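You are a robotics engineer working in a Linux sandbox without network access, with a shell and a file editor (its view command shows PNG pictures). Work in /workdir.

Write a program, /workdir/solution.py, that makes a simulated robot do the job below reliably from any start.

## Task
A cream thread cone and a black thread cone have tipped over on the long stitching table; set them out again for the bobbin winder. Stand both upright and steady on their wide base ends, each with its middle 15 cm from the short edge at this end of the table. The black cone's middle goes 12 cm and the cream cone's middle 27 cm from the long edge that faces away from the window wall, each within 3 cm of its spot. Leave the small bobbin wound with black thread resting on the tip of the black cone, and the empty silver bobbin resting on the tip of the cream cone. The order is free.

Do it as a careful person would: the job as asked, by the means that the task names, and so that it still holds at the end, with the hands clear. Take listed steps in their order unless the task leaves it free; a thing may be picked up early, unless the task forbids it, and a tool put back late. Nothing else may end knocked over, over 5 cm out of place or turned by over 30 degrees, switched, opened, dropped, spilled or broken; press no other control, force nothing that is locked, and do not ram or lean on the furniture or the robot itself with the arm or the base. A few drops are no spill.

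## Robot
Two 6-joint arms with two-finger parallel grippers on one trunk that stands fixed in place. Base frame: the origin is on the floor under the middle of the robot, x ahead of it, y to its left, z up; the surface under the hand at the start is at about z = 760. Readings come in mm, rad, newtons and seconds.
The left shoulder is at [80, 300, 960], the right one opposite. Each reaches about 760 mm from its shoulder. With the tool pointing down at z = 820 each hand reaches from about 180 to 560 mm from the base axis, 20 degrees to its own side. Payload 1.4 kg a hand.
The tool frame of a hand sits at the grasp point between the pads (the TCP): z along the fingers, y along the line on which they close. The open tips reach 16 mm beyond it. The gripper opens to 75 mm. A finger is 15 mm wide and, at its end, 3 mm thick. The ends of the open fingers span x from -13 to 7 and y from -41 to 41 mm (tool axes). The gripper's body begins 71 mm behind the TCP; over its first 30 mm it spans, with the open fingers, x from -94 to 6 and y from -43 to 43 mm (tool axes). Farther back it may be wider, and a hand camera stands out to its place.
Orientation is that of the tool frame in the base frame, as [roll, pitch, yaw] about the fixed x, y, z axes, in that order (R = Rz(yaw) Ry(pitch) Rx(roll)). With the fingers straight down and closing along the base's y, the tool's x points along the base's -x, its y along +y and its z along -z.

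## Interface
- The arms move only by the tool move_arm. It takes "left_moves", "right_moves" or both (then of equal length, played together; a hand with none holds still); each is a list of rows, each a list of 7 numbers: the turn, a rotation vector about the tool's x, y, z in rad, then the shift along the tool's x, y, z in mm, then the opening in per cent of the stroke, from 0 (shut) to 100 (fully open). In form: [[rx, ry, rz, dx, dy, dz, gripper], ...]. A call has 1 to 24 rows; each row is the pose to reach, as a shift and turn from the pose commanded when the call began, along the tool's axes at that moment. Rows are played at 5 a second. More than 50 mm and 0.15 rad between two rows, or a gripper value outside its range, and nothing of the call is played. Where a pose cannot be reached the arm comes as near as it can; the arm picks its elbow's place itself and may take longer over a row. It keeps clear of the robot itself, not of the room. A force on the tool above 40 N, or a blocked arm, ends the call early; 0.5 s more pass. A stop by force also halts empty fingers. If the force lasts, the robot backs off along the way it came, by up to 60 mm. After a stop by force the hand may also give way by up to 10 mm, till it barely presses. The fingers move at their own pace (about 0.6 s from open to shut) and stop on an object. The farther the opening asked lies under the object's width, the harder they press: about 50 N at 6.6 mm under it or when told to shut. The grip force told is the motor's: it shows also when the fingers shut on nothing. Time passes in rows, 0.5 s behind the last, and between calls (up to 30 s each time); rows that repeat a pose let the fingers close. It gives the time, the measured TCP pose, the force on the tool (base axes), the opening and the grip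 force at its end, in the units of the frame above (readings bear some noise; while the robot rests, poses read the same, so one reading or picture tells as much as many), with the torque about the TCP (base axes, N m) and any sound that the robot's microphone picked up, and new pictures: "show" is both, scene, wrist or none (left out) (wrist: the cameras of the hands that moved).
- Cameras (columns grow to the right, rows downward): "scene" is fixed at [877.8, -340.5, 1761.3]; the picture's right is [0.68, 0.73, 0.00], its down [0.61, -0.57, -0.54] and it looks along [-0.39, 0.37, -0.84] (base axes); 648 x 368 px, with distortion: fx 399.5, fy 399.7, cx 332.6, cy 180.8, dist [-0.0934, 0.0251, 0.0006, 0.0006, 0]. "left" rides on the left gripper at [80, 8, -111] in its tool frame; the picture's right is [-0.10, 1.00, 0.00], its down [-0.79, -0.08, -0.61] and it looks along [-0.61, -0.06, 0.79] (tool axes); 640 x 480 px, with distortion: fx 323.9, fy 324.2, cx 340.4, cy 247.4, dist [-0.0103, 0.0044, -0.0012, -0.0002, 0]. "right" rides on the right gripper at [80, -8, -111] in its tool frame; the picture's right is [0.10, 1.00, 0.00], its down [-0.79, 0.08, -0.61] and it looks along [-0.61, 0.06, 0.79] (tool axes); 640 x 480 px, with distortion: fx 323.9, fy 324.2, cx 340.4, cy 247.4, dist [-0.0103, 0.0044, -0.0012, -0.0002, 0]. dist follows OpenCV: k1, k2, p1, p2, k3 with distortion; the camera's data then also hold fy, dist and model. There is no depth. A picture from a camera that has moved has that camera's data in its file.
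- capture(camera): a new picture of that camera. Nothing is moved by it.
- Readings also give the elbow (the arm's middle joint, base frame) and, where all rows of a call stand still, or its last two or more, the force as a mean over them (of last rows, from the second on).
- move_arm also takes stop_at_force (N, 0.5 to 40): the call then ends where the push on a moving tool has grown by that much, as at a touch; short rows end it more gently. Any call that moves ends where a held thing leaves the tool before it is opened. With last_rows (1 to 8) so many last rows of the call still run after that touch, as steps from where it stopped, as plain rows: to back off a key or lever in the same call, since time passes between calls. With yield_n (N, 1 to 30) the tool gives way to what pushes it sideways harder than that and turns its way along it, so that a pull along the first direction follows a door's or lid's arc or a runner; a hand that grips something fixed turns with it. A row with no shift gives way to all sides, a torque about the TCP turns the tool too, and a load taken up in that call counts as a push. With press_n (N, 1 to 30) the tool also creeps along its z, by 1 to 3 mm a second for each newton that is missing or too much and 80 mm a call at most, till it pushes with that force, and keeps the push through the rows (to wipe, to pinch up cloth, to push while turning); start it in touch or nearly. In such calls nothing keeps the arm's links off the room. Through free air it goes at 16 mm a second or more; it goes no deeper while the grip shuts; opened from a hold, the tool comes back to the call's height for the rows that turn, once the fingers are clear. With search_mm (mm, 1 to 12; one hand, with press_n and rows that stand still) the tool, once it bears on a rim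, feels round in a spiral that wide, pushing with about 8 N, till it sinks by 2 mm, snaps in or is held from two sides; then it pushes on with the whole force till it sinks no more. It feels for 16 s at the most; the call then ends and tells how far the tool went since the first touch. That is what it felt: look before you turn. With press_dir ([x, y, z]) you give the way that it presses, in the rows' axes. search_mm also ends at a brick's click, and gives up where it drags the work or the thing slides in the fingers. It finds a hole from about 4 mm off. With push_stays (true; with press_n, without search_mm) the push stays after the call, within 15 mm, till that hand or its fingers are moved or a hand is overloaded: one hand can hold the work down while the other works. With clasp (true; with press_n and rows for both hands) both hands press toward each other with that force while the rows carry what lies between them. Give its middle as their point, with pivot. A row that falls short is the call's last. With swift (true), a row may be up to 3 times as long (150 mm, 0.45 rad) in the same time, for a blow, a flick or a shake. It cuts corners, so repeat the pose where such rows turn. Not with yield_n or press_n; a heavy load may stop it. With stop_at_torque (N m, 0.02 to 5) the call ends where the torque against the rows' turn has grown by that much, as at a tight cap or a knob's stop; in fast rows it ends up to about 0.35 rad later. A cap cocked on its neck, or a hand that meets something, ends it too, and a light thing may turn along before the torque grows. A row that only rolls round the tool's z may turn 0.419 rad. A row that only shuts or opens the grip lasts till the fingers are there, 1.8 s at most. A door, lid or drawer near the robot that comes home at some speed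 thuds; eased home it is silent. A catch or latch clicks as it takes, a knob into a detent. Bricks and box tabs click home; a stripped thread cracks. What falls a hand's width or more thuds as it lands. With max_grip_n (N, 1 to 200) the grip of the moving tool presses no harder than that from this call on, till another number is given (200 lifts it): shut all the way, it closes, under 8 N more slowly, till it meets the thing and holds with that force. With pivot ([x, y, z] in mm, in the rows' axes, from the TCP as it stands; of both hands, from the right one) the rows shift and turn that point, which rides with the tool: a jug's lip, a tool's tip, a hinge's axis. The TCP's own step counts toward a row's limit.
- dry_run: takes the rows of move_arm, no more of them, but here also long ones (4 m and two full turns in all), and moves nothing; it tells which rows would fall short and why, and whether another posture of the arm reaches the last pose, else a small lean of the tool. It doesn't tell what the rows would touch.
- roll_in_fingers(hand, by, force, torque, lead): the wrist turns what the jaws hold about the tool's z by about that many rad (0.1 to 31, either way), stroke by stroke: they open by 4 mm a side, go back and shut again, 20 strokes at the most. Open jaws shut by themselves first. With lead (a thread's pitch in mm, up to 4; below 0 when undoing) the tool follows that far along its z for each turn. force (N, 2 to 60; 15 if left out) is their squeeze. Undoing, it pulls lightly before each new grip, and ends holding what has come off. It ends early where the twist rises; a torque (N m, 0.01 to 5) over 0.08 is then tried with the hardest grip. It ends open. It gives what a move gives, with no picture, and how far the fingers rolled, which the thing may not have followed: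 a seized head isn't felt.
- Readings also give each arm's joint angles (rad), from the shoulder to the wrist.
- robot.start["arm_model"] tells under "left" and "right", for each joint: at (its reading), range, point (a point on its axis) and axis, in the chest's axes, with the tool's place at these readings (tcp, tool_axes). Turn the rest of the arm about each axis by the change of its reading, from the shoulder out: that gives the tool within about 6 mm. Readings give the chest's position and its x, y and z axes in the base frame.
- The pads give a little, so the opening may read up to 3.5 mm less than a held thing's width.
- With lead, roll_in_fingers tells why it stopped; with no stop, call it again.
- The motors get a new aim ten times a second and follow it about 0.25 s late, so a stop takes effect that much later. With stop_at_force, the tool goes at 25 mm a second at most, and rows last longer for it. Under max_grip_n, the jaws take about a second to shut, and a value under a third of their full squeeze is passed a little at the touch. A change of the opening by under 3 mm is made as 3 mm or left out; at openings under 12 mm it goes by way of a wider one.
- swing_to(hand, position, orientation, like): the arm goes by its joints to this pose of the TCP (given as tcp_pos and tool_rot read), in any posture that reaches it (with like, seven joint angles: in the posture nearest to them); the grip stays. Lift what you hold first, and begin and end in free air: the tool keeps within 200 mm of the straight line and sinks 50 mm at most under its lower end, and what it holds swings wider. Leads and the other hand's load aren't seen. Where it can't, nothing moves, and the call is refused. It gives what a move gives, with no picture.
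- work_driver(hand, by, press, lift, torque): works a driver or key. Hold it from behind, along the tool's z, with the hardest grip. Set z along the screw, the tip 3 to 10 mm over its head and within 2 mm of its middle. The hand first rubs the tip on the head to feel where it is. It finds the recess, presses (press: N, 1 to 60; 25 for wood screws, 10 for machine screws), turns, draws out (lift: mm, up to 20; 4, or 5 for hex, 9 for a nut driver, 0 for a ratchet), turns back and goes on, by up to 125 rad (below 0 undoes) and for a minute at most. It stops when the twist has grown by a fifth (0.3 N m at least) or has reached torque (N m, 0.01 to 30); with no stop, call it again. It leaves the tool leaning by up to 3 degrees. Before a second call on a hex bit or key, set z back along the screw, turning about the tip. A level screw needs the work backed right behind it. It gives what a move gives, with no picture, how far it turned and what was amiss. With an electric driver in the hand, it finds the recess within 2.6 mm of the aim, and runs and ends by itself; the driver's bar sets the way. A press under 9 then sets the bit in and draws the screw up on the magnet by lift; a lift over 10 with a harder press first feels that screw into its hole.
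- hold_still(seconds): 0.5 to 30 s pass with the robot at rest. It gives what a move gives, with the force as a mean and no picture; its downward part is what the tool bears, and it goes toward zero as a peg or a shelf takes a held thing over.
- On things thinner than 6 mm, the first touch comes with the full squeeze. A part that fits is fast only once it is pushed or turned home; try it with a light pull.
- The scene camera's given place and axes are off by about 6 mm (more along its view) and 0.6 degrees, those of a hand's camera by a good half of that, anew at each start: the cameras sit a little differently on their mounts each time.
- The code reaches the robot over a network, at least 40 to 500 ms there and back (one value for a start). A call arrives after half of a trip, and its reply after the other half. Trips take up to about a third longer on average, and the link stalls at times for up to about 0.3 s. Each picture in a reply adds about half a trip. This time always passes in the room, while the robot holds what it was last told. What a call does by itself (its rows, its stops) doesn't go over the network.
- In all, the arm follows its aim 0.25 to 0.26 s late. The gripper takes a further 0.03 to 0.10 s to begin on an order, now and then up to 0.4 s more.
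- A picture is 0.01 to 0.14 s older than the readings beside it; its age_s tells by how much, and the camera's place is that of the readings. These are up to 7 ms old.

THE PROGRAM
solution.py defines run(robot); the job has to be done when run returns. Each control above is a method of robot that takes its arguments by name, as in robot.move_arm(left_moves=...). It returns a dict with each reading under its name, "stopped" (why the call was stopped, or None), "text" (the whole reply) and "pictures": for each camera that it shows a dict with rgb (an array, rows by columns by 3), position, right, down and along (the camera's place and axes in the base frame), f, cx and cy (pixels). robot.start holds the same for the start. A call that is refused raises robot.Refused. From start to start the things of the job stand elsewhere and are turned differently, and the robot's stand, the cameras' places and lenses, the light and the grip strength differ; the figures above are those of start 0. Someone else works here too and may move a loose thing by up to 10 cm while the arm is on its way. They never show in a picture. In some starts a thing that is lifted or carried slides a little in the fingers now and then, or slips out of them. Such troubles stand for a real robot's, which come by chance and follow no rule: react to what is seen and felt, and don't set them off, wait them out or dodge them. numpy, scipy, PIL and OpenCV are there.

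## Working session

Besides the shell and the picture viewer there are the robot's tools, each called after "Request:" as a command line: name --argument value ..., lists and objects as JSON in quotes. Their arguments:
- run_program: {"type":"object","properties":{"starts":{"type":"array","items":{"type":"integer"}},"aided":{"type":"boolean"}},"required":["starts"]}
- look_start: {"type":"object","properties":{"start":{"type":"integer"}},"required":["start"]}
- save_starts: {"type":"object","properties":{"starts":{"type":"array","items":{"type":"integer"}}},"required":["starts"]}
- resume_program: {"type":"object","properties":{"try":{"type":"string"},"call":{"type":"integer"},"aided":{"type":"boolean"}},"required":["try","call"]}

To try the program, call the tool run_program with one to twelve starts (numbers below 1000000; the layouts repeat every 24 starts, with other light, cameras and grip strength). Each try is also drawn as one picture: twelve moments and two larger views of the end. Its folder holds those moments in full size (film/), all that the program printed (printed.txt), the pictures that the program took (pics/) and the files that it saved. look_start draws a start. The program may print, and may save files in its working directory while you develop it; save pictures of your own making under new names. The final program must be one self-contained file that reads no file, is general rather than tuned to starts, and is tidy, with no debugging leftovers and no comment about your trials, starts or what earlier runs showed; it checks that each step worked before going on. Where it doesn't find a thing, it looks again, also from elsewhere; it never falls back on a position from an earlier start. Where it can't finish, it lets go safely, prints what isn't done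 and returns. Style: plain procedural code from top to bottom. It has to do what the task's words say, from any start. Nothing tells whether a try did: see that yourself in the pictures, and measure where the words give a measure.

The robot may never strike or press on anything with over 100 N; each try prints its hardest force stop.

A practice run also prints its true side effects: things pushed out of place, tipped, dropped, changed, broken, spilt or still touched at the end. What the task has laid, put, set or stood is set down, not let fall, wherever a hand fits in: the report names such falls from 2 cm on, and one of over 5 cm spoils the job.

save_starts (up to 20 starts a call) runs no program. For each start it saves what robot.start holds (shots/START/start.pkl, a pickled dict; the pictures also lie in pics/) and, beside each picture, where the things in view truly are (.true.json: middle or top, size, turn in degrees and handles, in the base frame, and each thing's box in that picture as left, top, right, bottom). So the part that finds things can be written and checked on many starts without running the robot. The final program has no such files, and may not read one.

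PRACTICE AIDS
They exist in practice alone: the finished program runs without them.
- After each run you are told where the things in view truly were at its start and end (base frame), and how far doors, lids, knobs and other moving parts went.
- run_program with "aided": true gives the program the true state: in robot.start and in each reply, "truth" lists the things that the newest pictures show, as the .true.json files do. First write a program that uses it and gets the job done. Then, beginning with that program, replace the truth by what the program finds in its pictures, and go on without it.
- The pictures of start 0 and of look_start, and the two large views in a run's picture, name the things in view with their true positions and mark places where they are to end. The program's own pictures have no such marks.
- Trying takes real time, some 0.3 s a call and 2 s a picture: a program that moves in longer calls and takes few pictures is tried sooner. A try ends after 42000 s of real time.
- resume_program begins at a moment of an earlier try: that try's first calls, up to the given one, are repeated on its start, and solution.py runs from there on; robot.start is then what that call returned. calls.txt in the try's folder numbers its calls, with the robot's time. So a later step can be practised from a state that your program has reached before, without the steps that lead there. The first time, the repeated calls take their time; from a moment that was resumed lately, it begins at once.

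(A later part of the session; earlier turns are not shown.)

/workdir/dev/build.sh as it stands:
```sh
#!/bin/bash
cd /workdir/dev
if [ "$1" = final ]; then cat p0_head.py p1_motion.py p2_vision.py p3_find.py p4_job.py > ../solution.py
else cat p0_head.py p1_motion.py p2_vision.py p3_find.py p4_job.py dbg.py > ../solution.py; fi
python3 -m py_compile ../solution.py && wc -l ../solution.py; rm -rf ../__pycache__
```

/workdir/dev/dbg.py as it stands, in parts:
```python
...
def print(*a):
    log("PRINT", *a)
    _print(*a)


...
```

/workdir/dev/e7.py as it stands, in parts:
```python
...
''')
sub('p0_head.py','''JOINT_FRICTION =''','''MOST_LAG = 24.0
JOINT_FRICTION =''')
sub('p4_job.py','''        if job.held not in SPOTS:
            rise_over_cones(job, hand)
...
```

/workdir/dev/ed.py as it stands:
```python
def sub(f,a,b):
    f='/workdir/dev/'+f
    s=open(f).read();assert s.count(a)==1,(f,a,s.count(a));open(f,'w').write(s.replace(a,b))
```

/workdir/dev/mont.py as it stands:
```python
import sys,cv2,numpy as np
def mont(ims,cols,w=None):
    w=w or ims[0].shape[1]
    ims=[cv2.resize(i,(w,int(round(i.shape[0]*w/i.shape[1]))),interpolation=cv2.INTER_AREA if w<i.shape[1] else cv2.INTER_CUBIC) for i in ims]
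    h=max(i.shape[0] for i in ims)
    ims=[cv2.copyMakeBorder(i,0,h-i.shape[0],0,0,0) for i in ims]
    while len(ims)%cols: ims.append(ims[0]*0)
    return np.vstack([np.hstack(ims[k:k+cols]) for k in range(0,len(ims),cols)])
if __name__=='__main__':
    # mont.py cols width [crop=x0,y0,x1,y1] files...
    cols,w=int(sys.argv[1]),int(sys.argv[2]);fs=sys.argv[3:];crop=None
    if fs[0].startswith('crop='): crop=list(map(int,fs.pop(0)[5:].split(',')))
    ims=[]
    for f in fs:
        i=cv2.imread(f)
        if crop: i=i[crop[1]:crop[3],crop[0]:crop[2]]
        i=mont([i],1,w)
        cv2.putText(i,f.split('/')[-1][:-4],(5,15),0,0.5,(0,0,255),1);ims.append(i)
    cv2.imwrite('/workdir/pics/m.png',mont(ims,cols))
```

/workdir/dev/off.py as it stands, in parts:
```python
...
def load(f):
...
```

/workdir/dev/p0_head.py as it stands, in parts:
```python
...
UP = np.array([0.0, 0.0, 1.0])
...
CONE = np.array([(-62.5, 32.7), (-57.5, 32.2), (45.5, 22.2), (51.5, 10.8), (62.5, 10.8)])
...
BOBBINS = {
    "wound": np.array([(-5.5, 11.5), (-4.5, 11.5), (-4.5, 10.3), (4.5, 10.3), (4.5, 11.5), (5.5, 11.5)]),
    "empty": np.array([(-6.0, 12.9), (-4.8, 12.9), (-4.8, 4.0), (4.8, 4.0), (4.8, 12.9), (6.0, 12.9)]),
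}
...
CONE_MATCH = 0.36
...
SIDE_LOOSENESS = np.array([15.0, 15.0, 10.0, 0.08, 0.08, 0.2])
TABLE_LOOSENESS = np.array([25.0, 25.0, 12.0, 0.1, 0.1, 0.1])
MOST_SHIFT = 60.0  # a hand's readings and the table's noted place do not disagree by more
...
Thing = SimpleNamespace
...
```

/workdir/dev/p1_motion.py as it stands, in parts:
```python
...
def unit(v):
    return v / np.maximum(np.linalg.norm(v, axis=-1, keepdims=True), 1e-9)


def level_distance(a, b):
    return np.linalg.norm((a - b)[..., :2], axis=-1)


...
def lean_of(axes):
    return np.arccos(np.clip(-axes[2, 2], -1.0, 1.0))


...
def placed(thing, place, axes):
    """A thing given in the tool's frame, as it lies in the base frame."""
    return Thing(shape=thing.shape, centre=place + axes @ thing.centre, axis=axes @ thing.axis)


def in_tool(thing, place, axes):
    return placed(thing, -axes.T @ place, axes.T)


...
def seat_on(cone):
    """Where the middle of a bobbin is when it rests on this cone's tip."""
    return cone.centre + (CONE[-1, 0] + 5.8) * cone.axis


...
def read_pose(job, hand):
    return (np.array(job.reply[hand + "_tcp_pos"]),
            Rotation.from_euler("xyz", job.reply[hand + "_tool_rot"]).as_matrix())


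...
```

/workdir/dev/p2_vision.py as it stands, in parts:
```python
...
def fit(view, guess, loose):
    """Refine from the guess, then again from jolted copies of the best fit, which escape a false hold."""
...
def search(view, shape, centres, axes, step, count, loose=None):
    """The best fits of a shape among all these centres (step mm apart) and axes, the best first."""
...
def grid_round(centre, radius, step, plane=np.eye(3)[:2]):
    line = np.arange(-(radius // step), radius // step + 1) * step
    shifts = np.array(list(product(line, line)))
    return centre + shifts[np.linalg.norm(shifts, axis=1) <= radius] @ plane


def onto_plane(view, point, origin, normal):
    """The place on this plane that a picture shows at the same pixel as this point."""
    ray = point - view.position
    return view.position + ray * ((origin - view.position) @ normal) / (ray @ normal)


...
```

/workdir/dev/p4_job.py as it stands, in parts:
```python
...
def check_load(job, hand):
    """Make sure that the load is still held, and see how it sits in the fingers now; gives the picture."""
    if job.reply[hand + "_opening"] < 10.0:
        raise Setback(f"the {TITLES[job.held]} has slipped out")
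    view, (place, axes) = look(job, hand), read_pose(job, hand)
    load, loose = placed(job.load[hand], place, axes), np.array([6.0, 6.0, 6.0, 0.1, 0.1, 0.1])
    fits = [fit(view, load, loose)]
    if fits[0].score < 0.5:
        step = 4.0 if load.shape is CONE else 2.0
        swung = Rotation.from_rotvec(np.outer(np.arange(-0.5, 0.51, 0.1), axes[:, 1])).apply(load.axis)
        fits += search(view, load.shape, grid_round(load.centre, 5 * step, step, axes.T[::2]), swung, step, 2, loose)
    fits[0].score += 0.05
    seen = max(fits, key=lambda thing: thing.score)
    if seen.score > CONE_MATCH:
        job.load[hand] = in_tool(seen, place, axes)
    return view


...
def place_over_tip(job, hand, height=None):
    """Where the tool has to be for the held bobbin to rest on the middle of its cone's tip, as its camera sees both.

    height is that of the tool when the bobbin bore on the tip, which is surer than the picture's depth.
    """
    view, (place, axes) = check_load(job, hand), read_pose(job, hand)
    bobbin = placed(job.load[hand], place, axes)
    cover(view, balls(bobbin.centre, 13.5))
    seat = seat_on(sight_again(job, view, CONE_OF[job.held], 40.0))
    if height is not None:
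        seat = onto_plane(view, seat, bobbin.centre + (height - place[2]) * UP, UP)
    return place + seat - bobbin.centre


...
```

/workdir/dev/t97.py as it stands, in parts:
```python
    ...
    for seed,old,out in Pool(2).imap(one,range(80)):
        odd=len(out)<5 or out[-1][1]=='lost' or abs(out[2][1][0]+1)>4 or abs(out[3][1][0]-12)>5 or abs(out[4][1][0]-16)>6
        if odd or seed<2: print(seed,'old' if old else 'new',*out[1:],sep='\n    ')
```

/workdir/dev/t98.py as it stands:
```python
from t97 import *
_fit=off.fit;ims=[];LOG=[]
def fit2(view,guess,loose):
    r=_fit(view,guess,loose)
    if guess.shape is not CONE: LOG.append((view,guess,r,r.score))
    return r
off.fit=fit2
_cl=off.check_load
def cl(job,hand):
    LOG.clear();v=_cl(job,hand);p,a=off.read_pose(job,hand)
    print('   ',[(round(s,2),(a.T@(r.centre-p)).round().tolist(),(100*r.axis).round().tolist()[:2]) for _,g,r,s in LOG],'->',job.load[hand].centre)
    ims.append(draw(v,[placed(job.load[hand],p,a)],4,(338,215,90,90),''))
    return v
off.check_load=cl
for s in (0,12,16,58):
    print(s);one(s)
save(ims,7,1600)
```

```bash
cd /workdir/dev; cat > t141.py <<'EOF'
import pickle,numpy as np
np.set_printoptions(precision=1,suppress=True,linewidth=220)
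R=pickle.load(open('loads140.pkl','rb'))
for nm in ('wound','empty'):
    s=np.array([r[3][0][0] for r in R if r[1]==nm]);print(nm,len(s),np.percentile(s,[0,1,2,5,10,25,50]).round(2).tolist())
    d=np.array([np.r_[r[3][0][1]-r[2][0],np.arccos(min(1,r[3][0][2]@r[2][1]))] for r in R if r[1]==nm])
    print(np.percentile(np.abs(d),[50,90,99,100],axis=0).round(2).tolist())
for f,nm,(c,a),fits,axes,place,tr in R:
    if fits[0][0]<0.56:
        b=max(fits[1:],key=lambda x:x[0],default=None)
        def s(x): return f'{x[0]:.2f} {x[1]-c} dt {np.arccos(min(1,x[2]@a)):.2f} tilt {np.degrees(np.arccos((axes@x[2])[2])):.0f}'
        if b is None or b[0]>fits[0][0]+0.03 or fits[0][0]<.42: print(f[14:31],nm,c,'|',s(fits[0]),'|',b and s(b),'| true',tr and (tr[0][2],tr[1]))
EOF
python3 t141.py
```

```text
wound 957 [0.34, 0.45, 0.47, 0.5, 0.53, 0.57, 0.61]
[[0.73, 0.23, 0.84, 0.02], [2.41, 0.73, 2.55, 0.06], [3.89, 1.71, 4.68, 0.11], [6.05, 3.05, 7.47, 0.28]]
empty 896 [0.12, 0.53, 0.55, 0.58, 0.61, 0.65, 0.69]
[[0.43, 0.22, 0.49, 0.01], [1.51, 0.82, 1.74, 0.05], [2.88, 2.14, 3.32, 0.1], [6.62, 3.6, 12.6, 0.3]]
020_start142/v038 wound [-1.2  0.3 14.3] | 0.55 [-0.6 -0.4  0. ] dt 0.05 tilt 1 | 0.58 [-2.7 -0.2  3.3] dt 0.03 tilt 4 | true (891.0, 1)
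020_start145/v040 wound [ 3.1  0.5 10. ] | 0.52 [-0.  -0.4  1.3] dt 0.01 tilt 4 | 0.59 [-1.9 -1.2  4.5] dt 0.07 tilt 7 | true (905.0, 1)
020_start146/v050 empty [ 2.9 -0.  13.7] | 0.55 [-1.2  0.5 -1.6] dt 0.03 tilt 6 | 0.72 [ 0.7  0.2 -3.4] dt 0.64 tilt 43 | true (795.0, 0)
020_start147/v042 wound [-0.3  0.  12.6] | 0.44 [ 0.3 -0.3 -0.9] dt 0.02 tilt 1 | 0.47 [-5.9 -1.3  8.1] dt 0.14 tilt 6 | true (790.0, 0)
020_start149/v042 wound [ 1.1  0.1 12.1] | 0.56 [ 1.2  0.3 -2.3] dt 0.03 tilt 3 | 0.71 [ 0.2  0.1 -0.1] dt 0.78 tilt 42 | true (908.0, 3)
021_start162/v053 wound [-2.   0.  15.2] | 0.55 [0.9 0.7 0. ] dt 0.02 tilt 3 | 0.59 [-3.2 -0.1  5.9] dt 0.07 tilt 4 | true (792.0, 0)
021_start162/v057 wound [ 1.7 -0.1 13.6] | 0.48 [-1.7 -0.1  1.3] dt 0.04 tilt 4 | 0.52 [-2.6  0.   4.6] dt 0.16 tilt 4 | true (891.0, 1)
021_start162/v058 wound [ 0.  -0.2 14.9] | 0.45 [ 2.7 -0.2 -4.5] dt 0.06 tilt 7 | 0.52 [-0.1 -0.   2.6] dt 0.10 tilt 4 | true (891.0, 0)
021_start169/v049 wound [ 3.1  0.  13.6] | 0.53 [-3.9  0.1  1.3] dt 0.02 tilt 6 | 0.58 [-4.6  0.2  3. ] dt 0.02 tilt 4 | true (793.0, 0)
021_start174/v022 wound [-2.1 -0.1 14.9] | 0.34 [-1.5  0.3 -0.4] dt 0.03 tilt 7 | 0.70 [ 5.2 -0.2  1.8] dt 0.11 tilt 2 | true (797.0, 2)
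021_start174/v061 wound [ 0.1  0.2 12.3] | 0.56 [-1.4 -0.1  1. ] dt 0.06 tilt 7 | 0.71 [ 1.4 -0.8 -2.1] dt 0.64 tilt 47 | true (891.0, 1)
022_start171/v048 wound [ 1.2 -0.  12.5] | 0.53 [-3.6  0.5  4. ] dt 0.09 tilt 2 | 0.56 [-3.1  0.1  3.4] dt 0.62 tilt 33 | true (793.0, 0)
022_start171/v050 wound [-1.2  0.1 14.3] | 0.56 [ 1.  -0.1 -1.8] dt 0.05 tilt 3 | 0.73 [ 1.3 -0.4 -1.2] dt 0.74 tilt 45 | true (933.0, 2)
022_start179/v034 wound [-0.6 -0.  13.2] | 0.49 [-0.8 -0.4 -0.4] dt 0.04 tilt 2 | 0.58 [-0.8  0.1 -0.4] dt 0.59 tilt 32 | true (791.0, 0)
022_start179/v038 wound [-0.6  1.4 11.1] | 0.46 [-6.1  0.4  3.2] dt 0.04 tilt 22 | 0.50 [-5.3  0.3  1.8] dt 0.01 tilt 19 | true (891.0, 0)
024_start176/v038 wound [ 0.1 -0.6 11.3] | 0.40 [ 1.   0.1 -1.4] dt 0.02 tilt 3 | 0.42 [ 2.4  0.  -3.4] dt 0.04 tilt 4 | true (891.0, 1)
024_start178/v043 wound [-0.1 -0.8 13.4] | 0.56 [-0.1 -0.2  0.2] dt 0.02 tilt 5 | 0.73 [ 1.6  0.3 -1.6] dt 0.69 tilt 43 | true (932.0, 1)
024_start178/v046 wound [-0.9 -1.1 14.4] | 0.55 [-0.3  0.7 -0.2] dt 0.02 tilt 4 | 0.58 [-1.1  0.5  1. ] dt 0.01 tilt 4 | true (891.0, 0)
024_start182/v080 empty [-2.8 -0.6 13.9] | 0.56 [-0.9 -0.2  0.6] dt 0.01 tilt 4 | 0.59 [-1.8 -0.1  2. ] dt 0.01 tilt 4 | true (892.0, 6)
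024_start186/v043 wound [ 4.4  0.8 10.3] | 0.46 [-2.3  0.3  3.6] dt 0.03 tilt 3 | 0.64 [-0.5 -1.3  5.5] dt 0.24 tilt 19 | true (812.0, 1)
025_start220/v062 wound [ 8.5 -0.9  8.3] | 0.51 [0.6 0.5 2.2] dt 0.07 tilt 2 | 0.63 [-7.3  0.4  1.5] dt 0.31 tilt 14 | true (891.0, 1)
025_start223/v044 wound [-2.5  0.4 14.7] | 0.56 [ 2.4 -0.  -1.8] dt 0.06 tilt 4 | 0.81 [ 3.7 -0.6 -2.7] dt 0.73 tilt 45 | true (938.0, 3)
025_start225/v032 empty [14.6 -0.   5.1] | 0.38 [-6.6  0.3 12.6] dt 0.04 tilt 14 | 0.59 [-5.8 -0.1  5.3] dt 0.26 tilt 0 | true (781.0, 7)
026_start237/v038 wound [ 2.  -0.3  9. ] | 0.48 [-1.7 -0.6  1.3] dt 0.05 tilt 11 | 0.52 [-3.3 -0.2  6.1] dt 0.10 tilt 3 | true (891.0, 1)
026_start238/v031 wound [-2.2  0.5 11.9] | 0.53 [ 1.3 -0.3 -0.6] dt 0.01 tilt 2 | 0.73 [ 0.9 -0.4  1. ] dt 0.75 tilt 42 | true (929.0, 4)
026_start238/v032 wound [-0.9  0.2 11.3] | 0.56 [ 0.2 -0.9 -0.4] dt 0.01 tilt 2 | 0.60 [-2.4 -0.5  3.3] dt 0.07 tilt 4 | true (929.0, 4)
026_start241/v029 empty [-0.1  0.4 15.4] | 0.21 [-2.9  3.2  2.4] dt 0.21 tilt 11 | 0.67 [3.2 0.4 3.4] dt 0.02 tilt 2 | true (796.0, 2)
026_start241/v050 wound [ 2.8 -0.8 11.6] | 0.45 [ 2.4  1.7 -5.7] dt 0.06 tilt 7 | 0.52 [-3.   0.6  5.5] dt 0.12 tilt 4 | true (891.0, 1)
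026_start242/v038 wound [-2.1 -0.  13.6] | 0.56 [-0.5 -0.2  0.9] dt 0.06 tilt 9 | 0.74 [ 1.8 -1.1 -1.6] dt 0.60 tilt 42 | true (891.0, 4)
026_start264/v035 wound [-1.3  0.2 13.2] | 0.55 [ 0.2  0.1 -0.3] dt 0.00 tilt 3 | 0.75 [ 0.9 -0.2 -0.7] dt 0.72 tilt 40 | true (932.0, 3)
026_start264/v036 wound [-1.1  0.3 12.8] | 0.55 [-1.  -0.3  0.9] dt 0.01 tilt 3 | 0.58 [-1.8 -0.1  2.1] dt 0.02 tilt 3 | true (903.0, 3)
031_start321/v042 empty [ 7.   0.  10.6] | 0.55 [ 5.4 -0.5 -8.9] dt 0.19 tilt 5 | 0.58 [-7.1  0.3  9.6] dt 0.18 tilt 4 | true (787.0, 0)
031_start321/v043 empty [12.4 -0.5  1.7] | 0.49 [-5.9 -0.  11.1] dt 0.02 tilt 12 | 0.64 [-8.2  0.1 10.4] dt 0.19 tilt 2 | true (777.0, 8)
032_start404/v046 wound [-1.6 -0.8 14.2] | 0.53 [2.5 1.  0.2] dt 0.05 tilt 0 | 0.73 [2.1 0.5 1.9] dt 0.76 tilt 44 | true (926.0, 3)
034_start429/v041 wound [ 0.9 -0.1 13.2] | 0.47 [-0.4 -0.5  0.5] dt 0.05 tilt 5 | 0.50 [-1.9 -0.4  2.7] dt 0.07 tilt 6 | true (891.0, 0)
035_start394/v033 empty [ 4.2  0.  13.4] | 0.23 [ 2.5  0.2 -0.5] dt 0.24 tilt 15 | 0.65 [-4.5  1.  -0.4] dt 0.00 tilt 3 | true (789.0, 1)
035_start431/v047 wound [ 1.1  0.4 11.2] | 0.55 [ 0.2 -0.  -0.3] dt 0.00 tilt 4 | 0.78 [ 1.5  0.1 -1.5] dt 0.69 tilt 42 | true (927.0, 1)
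039_start457/v049 empty [ 5.2 -0.  11.6] | 0.21 [ 1.4 -0.8  2.6] dt 0.06 tilt 6 | 0.53 [-6.5  0.1 -4.4] dt 0.02 tilt 2 | true (793.0, 2)
039_start457/v050 empty [-1.3  0.1  7.2] | 0.12 [-1.4 -3.6  6.9] dt 0.27 tilt 16 | 0.70 [ 5.  -0.1  3.8] dt 0.05 tilt 3 | true (923.0, 3)
040_start416/v078 wound [ 1.8 -0.4 10.3] | 0.55 [-1.6  0.4  0.9] dt 0.01 tilt 8 | 0.64 [ 10.5   1.5 -14.6] dt 0.39 tilt 29 | true (891.0, 0)
040_start419/v072 wound [ 0.5 -0.  11.8] | 0.53 [ 0.6 -0.6 -1.1] dt 0.05 tilt 2 | 0.77 [ 3.6 -0.9 -4.7] dt 0.58 tilt 37 | true (788.0, 1)
040_start419/v077 wound [ 1.6 -0.3 13.1] | 0.52 [-0.3  0.2  0.1] dt 0.02 tilt 4 | 0.68 [ 2.3 -0.6 -2.7] dt 0.61 tilt 37 | true (891.0, 0)
041_start474/v038 wound [ 4.1  0.  10.4] | 0.43 [-0.5  1.8 -0. ] dt 0.01 tilt 5 | 0.61 [-3.3 -0.4  8.4] dt 0.19 tilt 16 | true (781.0, 1)
041_start474/v039 wound [ 0.8 -0.4 18.8] | 0.34 [0.8 1.7 1.3] dt 0.11 tilt 16 | 0.45 [ 3.4  0.8 -3.2] dt 0.11 tilt 17 | true (818.0, 5)
041_start476/v030 wound [-3.1 -0.7 17.3] | 0.55 [ 1.7  1.  -1.9] dt 0.03 tilt 3 | 0.76 [ 2.9  0.7 -2.9] dt 0.70 tilt 44 | true (924.0, 2)
041_start476/v031 wound [-1.5  0.3 15.4] | 0.54 [ 0.4  0.  -0.7] dt 0.01 tilt 2 | 0.77 [ 0.8  0.3 -0.4] dt 0.73 tilt 44 | true (924.0, 2)
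041_start476/v032 wound [-1.   0.4 14.8] | 0.53 [ 0.5 -0.3 -2.3] dt 0.06 tilt 1 | 0.76 [ 0.1 -0.  -0.6] dt 0.73 tilt 44 | true (908.0, 2)
041_start477/v038 wound [ 0.1 -0.3 11.8] | 0.50 [-1.7 -0.2  2.5] dt 0.04 tilt 3 | 0.55 [-4.2  0.2  6.3] dt 0.10 tilt 6 | true (891.0, 0)
041_start478/v038 wound [-2.4 -0.6 13.5] | 0.55 [ 2.8 -0.  -0.7] dt 0.05 tilt 1 | 0.73 [ 3.3 -0.6 -0.5] dt 0.73 tilt 44 | true (933.0, 1)
042_start481/v041 wound [-3.  -0.7 15.9] | 0.41 [-1.4  0.6 -5. ] dt 0.06 tilt 5 | 0.62 [5.5 0.9 0.8] dt 0.04 tilt 5 | true (923.0, 0)
042_start490/v065 wound [-2.7 -0.3 14.2] | 0.53 [ 0.8 -0.  -0.4] dt 0.01 tilt 4 | 0.77 [ 2.4  0.4 -2.2] dt 0.69 tilt 44 | true (932.0, 1)
042_start490/v066 wound [-1.9 -0.3 13.9] | 0.53 [ 0.2 -0.2 -0.2] dt 0.01 tilt 4 | 0.70 [ 1.3  0.4 -1.5] dt 0.70 tilt 44 | true (932.0, 1)
042_start490/v067 wound [-1.7 -0.5 13.7] | 0.54 [-0.2  0.2  0.1] dt 0.00 tilt 5 | 0.71 [-0.1  0.9  0.5] dt 0.69 tilt 43 | true (907.0, 1)
```

```bash
cd /workdir/dev; mkdir -p old11 && cp p*.py old11/; python3 - <<'EOF'
from ed import sub
sub('p4_job.py','''    fits = [fit(view, load, loose)]
    if fits[0].score < 0.5:
        step = 4.0 if load.shape is CONE else 2.0
        swung = Rotation.from_rotvec(np.outer(np.arange(-0.5, 0.51, 0.1), axes[:, 1])).apply(load.axis)
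        fits += search(view, load.shape, grid_round(load.centre, 5 * step, step, axes.T[::2]), swung, step, 2, loose)
    fits[0].score += 0.05
    seen = max(fits, key=lambda thing: thing.score)
    if seen.score > CONE_MATCH:
        job.load[hand] = in_tool(seen, place, axes)
    return view
''','''    seen, slid = fit(view, load, loose), []
    if seen.score < 0.5 and load.shape is CONE:
        swung = Rotation.from_rotvec(np.outer(np.arange(-0.5, 0.51, 0.1), axes[:, 1])).apply(load.axis)
        slid = search(view, CONE, grid_round(load.centre, 20.0, 4.0, axes.T[::2]), swung, 4.0, 2, loose)
    elif seen.score < 0.5:  # a bobbin stays level, though a tilted outline would fit its rims as well
        slid = search(view, load.shape, grid_round(load.centre, 10.0, 2.0, axes.T[::2]), [UP], 2.0, 2, LEVEL_LOOSENESS)
    seen.score += 0.05 if load.shape is CONE else 0.12
    seen = max(seen, *slid, key=lambda thing: thing.score) if slid else seen
    if seen.score > CONE_MATCH:
        job.load[hand] = in_tool(seen, place, axes)
    return view
''')
sub('p0_head.py','''TABLE_LOOSENESS =''','''LEVEL_LOOSENESS = np.array([6.0, 6.0, 6.0, 0.03, 0.03, 0.03])
TABLE_LOOSENESS =''')
EOF
time python3 t97.py
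```

```text
0
    new
    (135, [-2.0, 2.0, -8.0], [6.0, 0.0, 11.0], np.float64(0.53), [399.0, 64.0, 827.0])
    (141, [-1.0, 1.0, -2.0], [6.0, 0.0, 8.0], np.float64(0.43), [401.0, 64.0, 825.0])
    (149, [12.0, -1.0, -1.0], [6.0, 0.0, 10.0], np.float64(0.48), [404.0, 65.0, 824.0])
    (155, [17.0, -1.0, -1.0], [6.0, 0.0, 11.0], np.float64(0.48), [404.0, 64.0, 824.0])
1
    old
    (135, [-2.0, 2.0, -8.0], [6.0, 0.0, 11.0], np.float64(0.53), [399.0, 64.0, 827.0])
    (141, [-1.0, 1.0, -2.0], [6.0, 0.0, 8.0], np.float64(0.43), [401.0, 64.0, 825.0])
    (149, [12.0, -1.0, -1.0], [6.0, 0.0, 10.0], np.float64(0.48), [404.0, 65.0, 824.0])
    (155, [17.0, -1.0, -1.0], [6.0, 0.0, 11.0], np.float64(0.48), [404.0, 64.0, 824.0])
16
    new
    (135, [-11.0, 2.0, -0.0], [1.0, -1.0, 19.0], np.float64(0.53), [399.0, 63.0, 831.0])
    (141, [5.0, 0.0, -2.0], [1.0, -1.0, 17.0], np.float64(0.43), [402.0, 64.0, 829.0])
    (149, [20.0, -2.0, -1.0], [-0.0, -1.0, 19.0], np.float64(0.47), [404.0, 65.0, 828.0])
    (155, [24.0, -1.0, -1.0], [-0.0, -1.0, 19.0], np.float64(0.47), [404.0, 63.0, 828.0])
17
    old
    (135, [-11.0, 2.0, -0.0], [1.0, -1.0, 19.0], np.float64(0.53), [399.0, 63.0, 831.0])
    (141, [5.0, 0.0, -2.0], [1.0, -1.0, 17.0], np.float64(0.43), [402.0, 64.0, 829.0])
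    (149, [20.0, -2.0, -1.0], [-0.0, -1.0, 19.0], np.float64(0.47), [404.0, 65.0, 828.0])
    (155, [24.0, -1.0, -1.0], [-0.0, -1.0, 19.0], np.float64(0.47), [404.0, 63.0, 828.0])
real	2m38.816s
user	5m6.237s
sys	0m6.348s
```

```bash
cd /workdir/dev; sed -i 's/for s in (0,12,16,58)/for s in (0,16)/; s/save(ims,7,1600)/save(ims,7,220)/' t98.py; python3 t98.py
```

```text
0
    [(np.float64(0.66), [5.0, -0.0, 13.0], [-4.0, 4.0])] -> [ 4.7 -0.2 13. ]
    [(np.float64(0.57), [6.0, 0.0, 12.0], [-5.0, 9.0])] -> [ 5.6  0.2 11.7]
    [(np.float64(0.57), [6.0, 0.0, 11.0], [-5.0, 9.0])] -> [ 5.7  0.1 11.5]
    [(np.float64(0.58), [6.0, 0.0, 11.0], [-6.0, 10.0])] -> [ 6.   0.2 10.8]
    [(np.float64(0.53), [6.0, 0.0, 8.0], [-6.0, 7.0])] -> [6.5 0.2 8.5]
    [(np.float64(0.61), [6.0, 0.0, 10.0], [-3.0, 9.0])] -> [6.2 0.2 9.5]
    [(np.float64(0.64), [6.0, 0.0, 11.0], [-0.0, 6.0])] -> [ 5.8  0.3 10.9]
16
    [(np.float64(0.61), [2.0, -1.0, 15.0], [13.0, 6.0])] -> [ 2.4 -0.7 14.5]
    [(np.float64(0.49), [1.0, -1.0, 18.0], [16.0, 2.0]), (np.float64(0.48), [6.0, 1.0, 4.0], [-1.0, 1.0]), (np.float64(0.51), [3.0, -1.0, 10.0], [-5.0, 2.0])] -> [ 1.1 -0.7 17.5]
    [(np.float64(0.49), [1.0, -1.0, 18.0], [17.0, 2.0]), (np.float64(0.49), [4.0, -1.0, 8.0], [-3.0, 3.0]), (np.float64(0.49), [3.0, -1.0, 11.0], [-5.0, 1.0])] -> [ 1.1 -0.6 17.8]
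    [(np.float64(0.51), [1.0, -1.0, 19.0], [21.0, 2.0])] -> [ 0.9 -0.7 18.8]
    [(np.float64(0.47), [1.0, -1.0, 17.0], [15.0, -0.0]), (np.float64(0.48), [3.0, -1.0, 9.0], [0.0, 2.0]), (np.float64(0.47), [3.0, -1.0, 9.0], [-2.0, 1.0])] -> [ 0.5 -0.8 17. ]
    [(np.float64(0.55), [-0.0, -1.0, 19.0], [21.0, 0.0])] -> [-0.1 -0.9 19.1]
    [(np.float64(0.5), [-0.0, -1.0, 19.0], [20.0, 3.0]), (np.float64(0.6), [2.0, -1.0, 12.0], [-2.0, 2.0]), (np.float64(0.55), [4.0, -0.0, 8.0], [0.0, 2.0])] -> [-0.  -1.1 18.9]
```

View /workdir/pics/m.png

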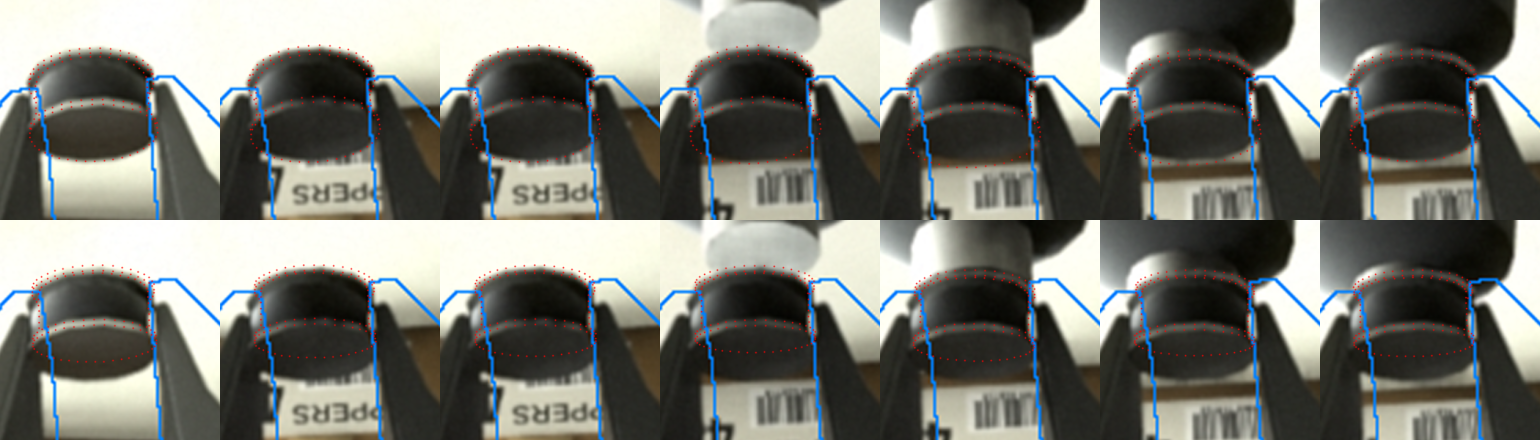

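```bash
cd /workdir/dev; grep -l tiprows t*.py; cat $(grep -l tiprows t*.py | head -1)
```

```text
t95.py
t96.py
from off import *
import re
def vec(s): return np.array([float(x) for x in re.findall(r'-?\d+\.?\d*',s)])
rows=[]
for lg in sorted(glob.glob('/workdir/runs/0[234]*/log.txt')):
    L=open(lg).read().split('\n');d=os.path.dirname(lg)
    for i,l in enumerate(L):
        if 'place_over_tip ->' not in l or 'LOOK' not in L[i-3] or 'TRUE' not in L[i-3] or 'sight -> (' not in L[i-1]: continue
        n=int(re.search(r'LOOK (\d+)',L[i-3]).group(1));hand=L[i-3].split()[3]
        fs=glob.glob(f'{d}/v{n:03d}_*')
        if not fs: continue
        P=pickle.load(open(fs[0],'rb'));job=NS(**P['job']);v=NS(**P['view'])
        place,axes=read_pose(job,hand)
        a=vec(L[i-2].split("'")[1]);ld=Thing(shape=None,centre=a[1:4],axis=unit(a[4:7]))
        a=vec(L[i-1].split('->')[1].split('moved')[0]);cone=Thing(shape=CONE,centre=a[1:4],axis=unit(a[4:7]));score=a[0]
        h=None if '(None' in l else vec(l.split('->')[1])[0]
        b=placed(ld,place,axes);seat=seat_on(cone)
        T=[t for t in P['truth'] if 'centre' in t]
        tb=[np.array(t['centre']) for t in T if t['name']==('bobbin' if job.held=='wound' else 'empty bobbin')]
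        if not tb: continue
        tb=tb[0];tc=min((t for t in T if 'cone' in t['name']),key=lambda t:level_distance(np.array(t['centre']),tb))
        if tc['tilt']>0: continue
        tc=np.array(tc['centre'])
        true=tc+[0,0,68.2]-tb
        ray=unit(seat-v.position);u=unit(ray*[1,1,0]);w=np.cross(UP,u)
        size=seat-b.centre
        tilt=Rotation.from_rotvec(np.cross(cone.axis,UP))
        plane=None if h is None else onto_plane(v,seat,b.centre+(h-place[2])*UP,UP)-b.centre
        rows.append(NS(d=d[-12:],n=n,held=job.held,lean=np.degrees(lean_of(axes)),elev=np.degrees(-np.arcsin(ray[2])),true=true,size=size,plane=plane,u=u,w=w,score=score,cone=cone,b=b,h=h,z=place[2],ray=ray,last='let_go' in ' '.join(L[i+1:i+2])))
pickle.dump(rows,open('tiprows.pkl','wb'))
R=[r for r in rows if r.plane is not None];print(len(rows),len(R))
def st(x): x=np.array(x);return f'n {len(x)} mean {x.mean():.1f} sd {x.std():.1f} min {x.min():.1f} max {x.max():.1f}'
for lo,hi in((-1,10),(10,20),(20,28),(28,50)):
  for held in('wound','empty'):
    S=[r for r in R if lo<r.lean<=hi and r.held==held]
    if not S: continue
    print(lo,hi,held,'elev %.0f'%np.mean([r.elev for r in S]))
    print('   plane',st([(r.plane-r.true)@r.u for r in S]));print('   size ',st([(r.size-r.true)@r.u for r in S]));print('   mean ',st([((r.size+r.plane)/2-r.true)@r.u for r in S]));print('   diff ',st([(r.plane-r.size)@r.u for r in S]));print('   across',st([(r.plane-r.true)@r.w for r in S]))
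for r in sorted(R,key=lambda r:-abs((r.plane-r.true)@r.u))[:12]: print(r.d,r.n,r.held,'%.0f'%r.lean,'true',r.true,'plane',r.plane,'size',r.size,r.last)
print()
for r in sorted(R,key=lambda r:-abs((r.size-r.true)@r.u))[:12]: print(r.d,r.n,r.held,'%.0f'%r.lean,'true',r.true,'plane',r.plane,'size',r.size,r.last)
```

```bash
cd /workdir/dev; cat > t142.py <<'EOF'
from off import *
import off,re,copy
from multiprocessing import Pool
def vec(s): return np.array([float(x) for x in re.findall(r'-?\d+\.?\d*',s)])
def variant(k,view,ld,place,axes):
    load=placed(ld,place,axes);loose=np.array([6.,6,6,.1,.1,.1]);margin=.05
    if k==0: swung=Rotation.from_rotvec(np.outer(np.arange(-0.5,0.51,0.1),axes[:,1])).apply(load.axis)
    else: swung=[UP];load.axis=UP
    if k>=2: loose[3:]=.05;margin=.1
    if k==3: loose[:3]=3.
    fits=[fit(view,load,loose)]
    if fits[0].score<.5: fits+=search(view,load.shape,grid_round(load.centre,10.,2.,axes.T[::2]),swung,2.,2,loose)
    fits[0].score+=margin
    seen=max(fits,key=lambda t:t.score)
    return in_tool(seen,place,axes) if seen.score>CONE_MATCH else ld
def one(lg):
    L=open(lg).read().split('\n');d=os.path.dirname(lg);rows=[];chain=None
    rng=np.random.default_rng(int(d[-3:].strip('t')))
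    for i,l in enumerate(L):
        if 'pick_up' in l: chain=None
        m=re.search(r'LOOK (\d+) (\w+) check_load',l)
        if not m or 'TRUE' not in l: continue
        n,hand=int(m.group(1)),m.group(2);fs=glob.glob(f'{d}/v{n:03d}_*')
        if not fs: continue
        P=pickle.load(open(fs[0],'rb'));ld=P['job']['load'][hand]
        if ld is None or len(ld.shape)==len(CONE): continue
        job,v,T=load(fs[0]);place,axes=read_pose(job,hand)
        if chain is None:
            ld=Thing(shape=BOBBINS[job.held],centre=ld.centre+rng.normal(size=3)*[1.5,0,1.5],axis=unit(ld.axis+rng.normal(size=3)*.03));chain=[ld]*4
        chain=[variant(k,v,c,place,axes) for k,c in enumerate(chain)]
        if i+3>=len(L) or 'place_over_tip ->' not in L[i+3] or 'sight -> (' not in L[i+2]: continue
        a=vec(L[i+2].split('->')[1].split('moved')[0]);cone=Thing(shape=CONE,centre=a[1:4],axis=unit(a[4:7]))
        h=None if '(None' in L[i+3] else vec(L[i+3].split('->')[1])[0]
        tb=[np.array(t['centre']) for t in T if t['name']==('bobbin' if job.held=='wound' else 'empty bobbin')]
        if not tb: continue
        tb=tb[0];tc=min((t for t in T if 'cone' in t['name']),key=lambda t:level_distance(np.array(t['centre']),tb))
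        if tc['tilt']>0: continue
        true=np.array(tc['centre'])+[0,0,68.2]-tb;seat=seat_on(cone);u=unit((seat-v.position)*[1,1,0])
        bs=[placed(c,place,axes) for c in chain]
        rows.append(dict(d=d[-12:],n=n,held=job.held,true=true,u=u,lean=np.degrees(lean_of(axes)),size=[seat-b.centre for b in bs],plane=None if h is None else [onto_plane(v,seat,b.centre+(h-place[2])*UP,UP)-b.centre for b in bs],tool=[c.centre for c in chain],tilt=[np.arccos(b.axis[2]) for b in bs]))
    return rows
if __name__=='__main__':
    R=sum(Pool(2).map(one,sorted(glob.glob('/workdir/runs/0[234]*/log.txt')),1),[])
    pickle.dump(R,open('rows142.pkl','wb'));print(len(R))
EOF
time python3 t142.py
```

```text
1029
real	7m43.342s
user	15m7.655s
sys	0m5.214s
```

```bash
cd /workdir/dev; cat > t143.py <<'EOF'
import pickle,numpy as np
np.set_printoptions(precision=1,suppress=True,linewidth=220)
R=pickle.load(open('rows142.pkl','rb'))
def st(x): x=np.array(x);return f'n {len(x)} mean {x.mean():5.1f} sd {x.std():.2f} min {x.min():5.1f} max {x.max():5.1f} >3: {(abs(x)>3).sum()} >5: {(abs(x)>5).sum()}'
for held in ('wound','empty'):
  for k in range(4):
    S=[r for r in R if r['held']==held and r['plane'] is not None];A=[r for r in R if r['held']==held and r['plane'] is None]
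    print(held,k)
    print('  hover ',st([(r['size'][k]-r['true'])@r['u'] for r in A]))
    print('  size  ',st([(r['size'][k]-r['true'])@r['u'] for r in S]))
    print('  plane ',st([(r['plane'][k]-r['true'])@r['u'] for r in S]))
    print('  blend ',st([(r['size'][k]-r['true'])@r['u']+np.clip(.75*(r['plane'][k]-r['size'][k])@r['u'],-1,8) for r in S]))
    print('  mix.75',st([(r['size'][k]-r['true'])@r['u']+.75*(r['plane'][k]-r['size'][k])@r['u'] for r in S]))
    print('  across',st([(r['plane'][k]-r['true'])@np.cross([0,0,1],r['u']) for r in S]),'tilt',np.percentile([r['tilt'][k] for r in S+A],[50,90,99,100]).round(2).tolist())
EOF
python3 t143.py
```

```text
wound 0
  hover  n 272 mean  -1.3 sd 2.32 min  -7.0 max   6.9 >3: 74 >5: 13
  size   n 242 mean  -3.0 sd 2.58 min  -8.0 max   6.5 >3: 151 >5: 54
  plane  n 242 mean   1.5 sd 1.18 min  -1.8 max   4.9 >3: 24 >5: 0
  blend  n 242 mean   0.5 sd 1.18 min  -2.9 max   5.5 >3: 8 >5: 1
  mix.75 n 242 mean   0.4 sd 1.08 min  -2.9 max   3.7 >3: 3 >5: 0
  across n 242 mean  -0.0 sd 0.50 min  -1.6 max   1.2 >3: 0 >5: 0 tilt [0.06, 0.14, 0.8, 0.83]
wound 1
  hover  n 272 mean  -1.3 sd 2.31 min  -7.4 max   4.6 >3: 77 >5: 11
  size   n 242 mean  -2.8 sd 2.45 min  -7.6 max  11.0 >3: 144 >5: 41
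  plane  n 242 mean   1.6 sd 1.19 min  -1.7 max   4.9 >3: 25 >5: 0
  blend  n 242 mean   0.5 sd 1.23 min  -2.6 max  10.0 >3: 4 >5: 1
  mix.75 n 242 mean   0.5 sd 1.06 min  -2.6 max   3.7 >3: 3 >5: 0
  across n 242 mean  -0.0 sd 0.52 min  -1.7 max   1.3 >3: 0 >5: 0 tilt [0.05, 0.11, 0.16, 0.33]
wound 2
  hover  n 272 mean  -0.9 sd 2.50 min  -6.4 max   6.9 >3: 74 >5: 17
  size   n 242 mean  -2.3 sd 2.32 min  -6.4 max   5.6 >3: 115 >5: 23
  plane  n 242 mean   1.6 sd 1.15 min  -1.8 max   4.8 >3: 27 >5: 0
  blend  n 242 mean   0.7 sd 1.11 min  -2.8 max   4.6 >3: 6 >5: 0
  mix.75 n 242 mean   0.6 sd 1.06 min  -2.8 max   3.8 >3: 3 >5: 0
  across n 242 mean  -0.1 sd 0.53 min  -1.6 max   1.2 >3: 0 >5: 0 tilt [0.04, 0.07, 0.11, 0.13]
wound 3
  hover  n 272 mean  -1.2 sd 2.24 min  -6.3 max   5.5 >3: 64 >5: 13
  size   n 242 mean  -2.0 sd 2.21 min  -6.0 max   5.4 >3: 102 >5: 14
  plane  n 242 mean   1.6 sd 1.15 min  -1.8 max   4.8 >3: 26 >5: 0
  blend  n 242 mean   0.7 sd 1.09 min  -2.7 max   4.4 >3: 6 >5: 0
  mix.75 n 242 mean   0.7 sd 1.05 min  -2.7 max   3.9 >3: 5 >5: 0
  across n 242 mean  -0.0 sd 0.52 min  -1.6 max   1.2 >3: 0 >5: 0 tilt [0.03, 0.08, 0.11, 0.15]
empty 0
  hover  n 260 mean  -4.0 sd 2.04 min -10.1 max   1.7 >3: 181 >5: 70
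  size   n 255 mean  -5.4 sd 1.43 min  -9.3 max   0.0 >3: 245 >5: 161
  plane  n 255 mean   1.7 sd 1.08 min  -1.5 max   4.9 >3: 28 >5: 0
  blend  n 255 mean  -0.1 sd 0.83 min  -2.7 max   2.0 >3: 0 >5: 0
  mix.75 n 255 mean  -0.1 sd 0.84 min  -2.7 max   2.0 >3: 0 >5: 0
  across n 255 mean  -0.1 sd 0.55 min  -1.9 max   1.4 >3: 0 >5: 0 tilt [0.06, 0.12, 0.35, 0.82]
empty 1
  hover  n 260 mean  -4.0 sd 2.03 min -10.2 max   1.8 >3: 176 >5: 68
  size   n 255 mean  -5.3 sd 1.31 min  -9.6 max  -2.0 >3: 244 >5: 155
  plane  n 255 mean   1.7 sd 1.07 min  -1.5 max   4.6 >3: 27 >5: 0
  blend  n 255 mean  -0.1 sd 0.85 min  -2.5 max   2.1 >3: 0 >5: 0
  mix.75 n 255 mean  -0.0 sd 0.85 min  -2.5 max   2.1 >3: 0 >5: 0
  across n 255 mean  -0.1 sd 0.55 min  -1.9 max   1.4 >3: 0 >5: 0 tilt [0.05, 0.09, 0.13, 0.2]
empty 2
  hover  n 260 mean  -3.8 sd 2.11 min -10.1 max   2.3 >3: 160 >5: 71
  size   n 255 mean  -5.1 sd 1.35 min  -9.4 max  -1.8 >3: 244 >5: 138
  plane  n 255 mean   1.7 sd 1.08 min  -1.4 max   4.7 >3: 30 >5: 0
  blend  n 255 mean  -0.0 sd 0.89 min  -2.3 max   2.1 >3: 0 >5: 0
  mix.75 n 255 mean   0.0 sd 0.88 min  -2.3 max   2.1 >3: 0 >5: 0
  across n 255 mean  -0.1 sd 0.54 min  -1.9 max   1.5 >3: 0 >5: 0 tilt [0.04, 0.08, 0.11, 0.13]
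empty 3
  hover  n 260 mean  -3.8 sd 2.10 min -10.2 max   2.3 >3: 159 >5: 70
  size   n 255 mean  -5.0 sd 1.21 min  -9.1 max  -1.9 >3: 245 >5: 127
  plane  n 255 mean   1.7 sd 1.07 min  -1.4 max   4.6 >3: 28 >5: 0
  blend  n 255 mean   0.0 sd 0.87 min  -2.2 max   2.1 >3: 0 >5: 0
  mix.75 n 255 mean   0.0 sd 0.87 min  -2.2 max   2.1 >3: 0 >5: 0
  across n 255 mean  -0.1 sd 0.55 min  -2.0 max   1.5 >3: 0 >5: 0 tilt [0.04, 0.08, 0.11, 0.12]
```

```bash
cd /workdir/dev; cp old11/p*.py .; python3 - <<'EOF'
from ed import sub
sub('p4_job.py','''    load, loose = placed(job.load[hand], place, axes), np.array([6.0, 6.0, 6.0, 0.1, 0.1, 0.1])
    fits = [fit(view, load, loose)]
    if fits[0].score < 0.5:
        step = 4.0 if load.shape is CONE else 2.0
        swung = Rotation.from_rotvec(np.outer(np.arange(-0.5, 0.51, 0.1), axes[:, 1])).apply(load.axis)
        fits += search(view, load.shape, grid_round(load.centre, 5 * step, step, axes.T[::2]), swung, step, 2, loose)
    fits[0].score += 0.05
''','''    load = placed(job.load[hand], place, axes)
    if load.shape is CONE:
        step, loose, trust = 4.0, np.repeat([6.0, 0.1], 3), 0.05
        swung = Rotation.from_rotvec(np.outer(np.arange(-0.5, 0.51, 0.1), axes[:, 1])).apply(load.axis)
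    else:  # a bobbin stays level, though a tilted outline may fit its rims as well
        step, loose, trust = 2.0, np.repeat([4.0, 0.05], 3), 0.1
        load.axis, swung = UP, [UP]
    fits = [fit(view, load, loose)]
    if fits[0].score < 0.5:
        fits += search(view, load.shape, grid_round(load.centre, 5 * step, step, axes.T[::2]), swung, step, 2, loose)
    fits[0].score += trust
''')
sub('p4_job.py','''    height is that of the tool when the bobbin bore on the tip, which is surer than the picture's depth.
''','''    height is that of the tool when the bobbin bore on the tip; it counts for more than the picture's depth.
''')
sub('p4_job.py','''        seat = onto_plane(view, seat, bobbin.centre + (height - place[2]) * UP, UP)
''','''        by_touch = onto_plane(view, seat, bobbin.centre + (height - place[2]) * UP, UP)
        seat = by_touch + 0.25 * (seat - by_touch) * [1, 1, 0]
''')
EOF
sed -i 's/abs(out\[2\]\[1\]\[0\]+1)>4/abs(out[2][1][0]+1.5)>3/' t97.py; time python3 t97.py
```

```text
0
    new
    (135, [-1.0, 2.0, -8.0], [7.0, 0.0, 10.0], np.float64(0.54), [399.0, 64.0, 828.0])
    (141, [1.0, 0.0, -2.0], [8.0, 1.0, 7.0], np.float64(0.43), [402.0, 64.0, 825.0])
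    (149, [14.0, -1.0, -1.0], [7.0, 0.0, 9.0], np.float64(0.48), [404.0, 65.0, 824.0])
    (155, [18.0, -1.0, -1.0], [7.0, 0.0, 9.0], np.float64(0.48), [404.0, 64.0, 824.0])
1
    old
    (135, [-1.0, 2.0, -8.0], [7.0, 0.0, 10.0], np.float64(0.54), [399.0, 64.0, 828.0])
    (141, [1.0, 0.0, -2.0], [8.0, 1.0, 7.0], np.float64(0.43), [402.0, 64.0, 825.0])
    (149, [14.0, -1.0, -1.0], [7.0, 0.0, 9.0], np.float64(0.48), [404.0, 65.0, 824.0])
    (155, [18.0, -1.0, -1.0], [7.0, 0.0, 9.0], np.float64(0.48), [404.0, 64.0, 824.0])
70
    new
    (135, [-0.0, 1.0, -9.0], [6.0, 1.0, 10.0], np.float64(0.52), [400.0, 64.0, 828.0])
    (141, [2.0, -0.0, -2.0], [7.0, 2.0, 6.0], np.float64(0.42), [403.0, 65.0, 825.0])
    (149, [14.0, -1.0, -1.0], [6.0, 1.0, 9.0], np.float64(0.48), [405.0, 66.0, 824.0])
    (155, [17.0, -1.0, -1.0], [5.0, 1.0, 11.0], np.float64(0.48), [405.0, 64.0, 824.0])
71
    old
    (135, [-0.0, 1.0, -9.0], [6.0, 1.0, 10.0], np.float64(0.52), [400.0, 64.0, 828.0])
    (141, [2.0, -0.0, -2.0], [7.0, 2.0, 6.0], np.float64(0.42), [403.0, 65.0, 825.0])
    (149, [14.0, -1.0, -1.0], [6.0, 1.0, 9.0], np.float64(0.48), [405.0, 66.0, 824.0])
    (155, [17.0, -1.0, -1.0], [5.0, 1.0, 11.0], np.float64(0.48), [405.0, 64.0, 824.0])
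real	3m26.654s
user	6m32.705s
sys	0m8.257s
```

```bash
cd /workdir/dev; ./build.sh final; cp ../solution.py final_050.py; grep -nE "dbg|truth|open\(|pickle" ../solution.py; awk 'length>120' ../solution.py | wc -l; diff final_045.py final_050.py
```

```text
1750 ../solution.py
0
1463c1463,1469
<     load, loose = placed(job.load[hand], place, axes), np.array([6.0, 6.0, 6.0, 0.1, 0.1, 0.1])
---
>     load = placed(job.load[hand], place, axes)
>     if load.shape is CONE:
>         step, loose, trust = 4.0, np.repeat([6.0, 0.1], 3), 0.05
>         swung = Rotation.from_rotvec(np.outer(np.arange(-0.5, 0.51, 0.1), axes[:, 1])).apply(load.axis)
>     else:  # a bobbin stays level, though a tilted outline may fit its rims as well
>         step, loose, trust = 2.0, np.repeat([4.0, 0.05], 3), 0.1
>         load.axis, swung = UP, [UP]
1466,1467d1471
<         step = 4.0 if load.shape is CONE else 2.0
<         swung = Rotation.from_rotvec(np.outer(np.arange(-0.5, 0.51, 0.1), axes[:, 1])).apply(load.axis)
1469c1473
<     fits[0].score += 0.05
---
>     fits[0].score += trust
1630c1634
<     height is that of the tool when the bobbin bore on the tip, which is surer than the picture's depth.
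---
>     height is that of the tool when the bobbin bore on the tip; it counts for more than the picture's depth.
1637c1641,1642
<         seat = onto_plane(view, seat, bobbin.centre + (height - place[2]) * UP, UP)
---
>         by_touch = onto_plane(view, seat, bobbin.centre + (height - place[2]) * UP, UP)
>         seat = by_touch + 0.25 * (seat - by_touch) * [1, 1, 0]
```

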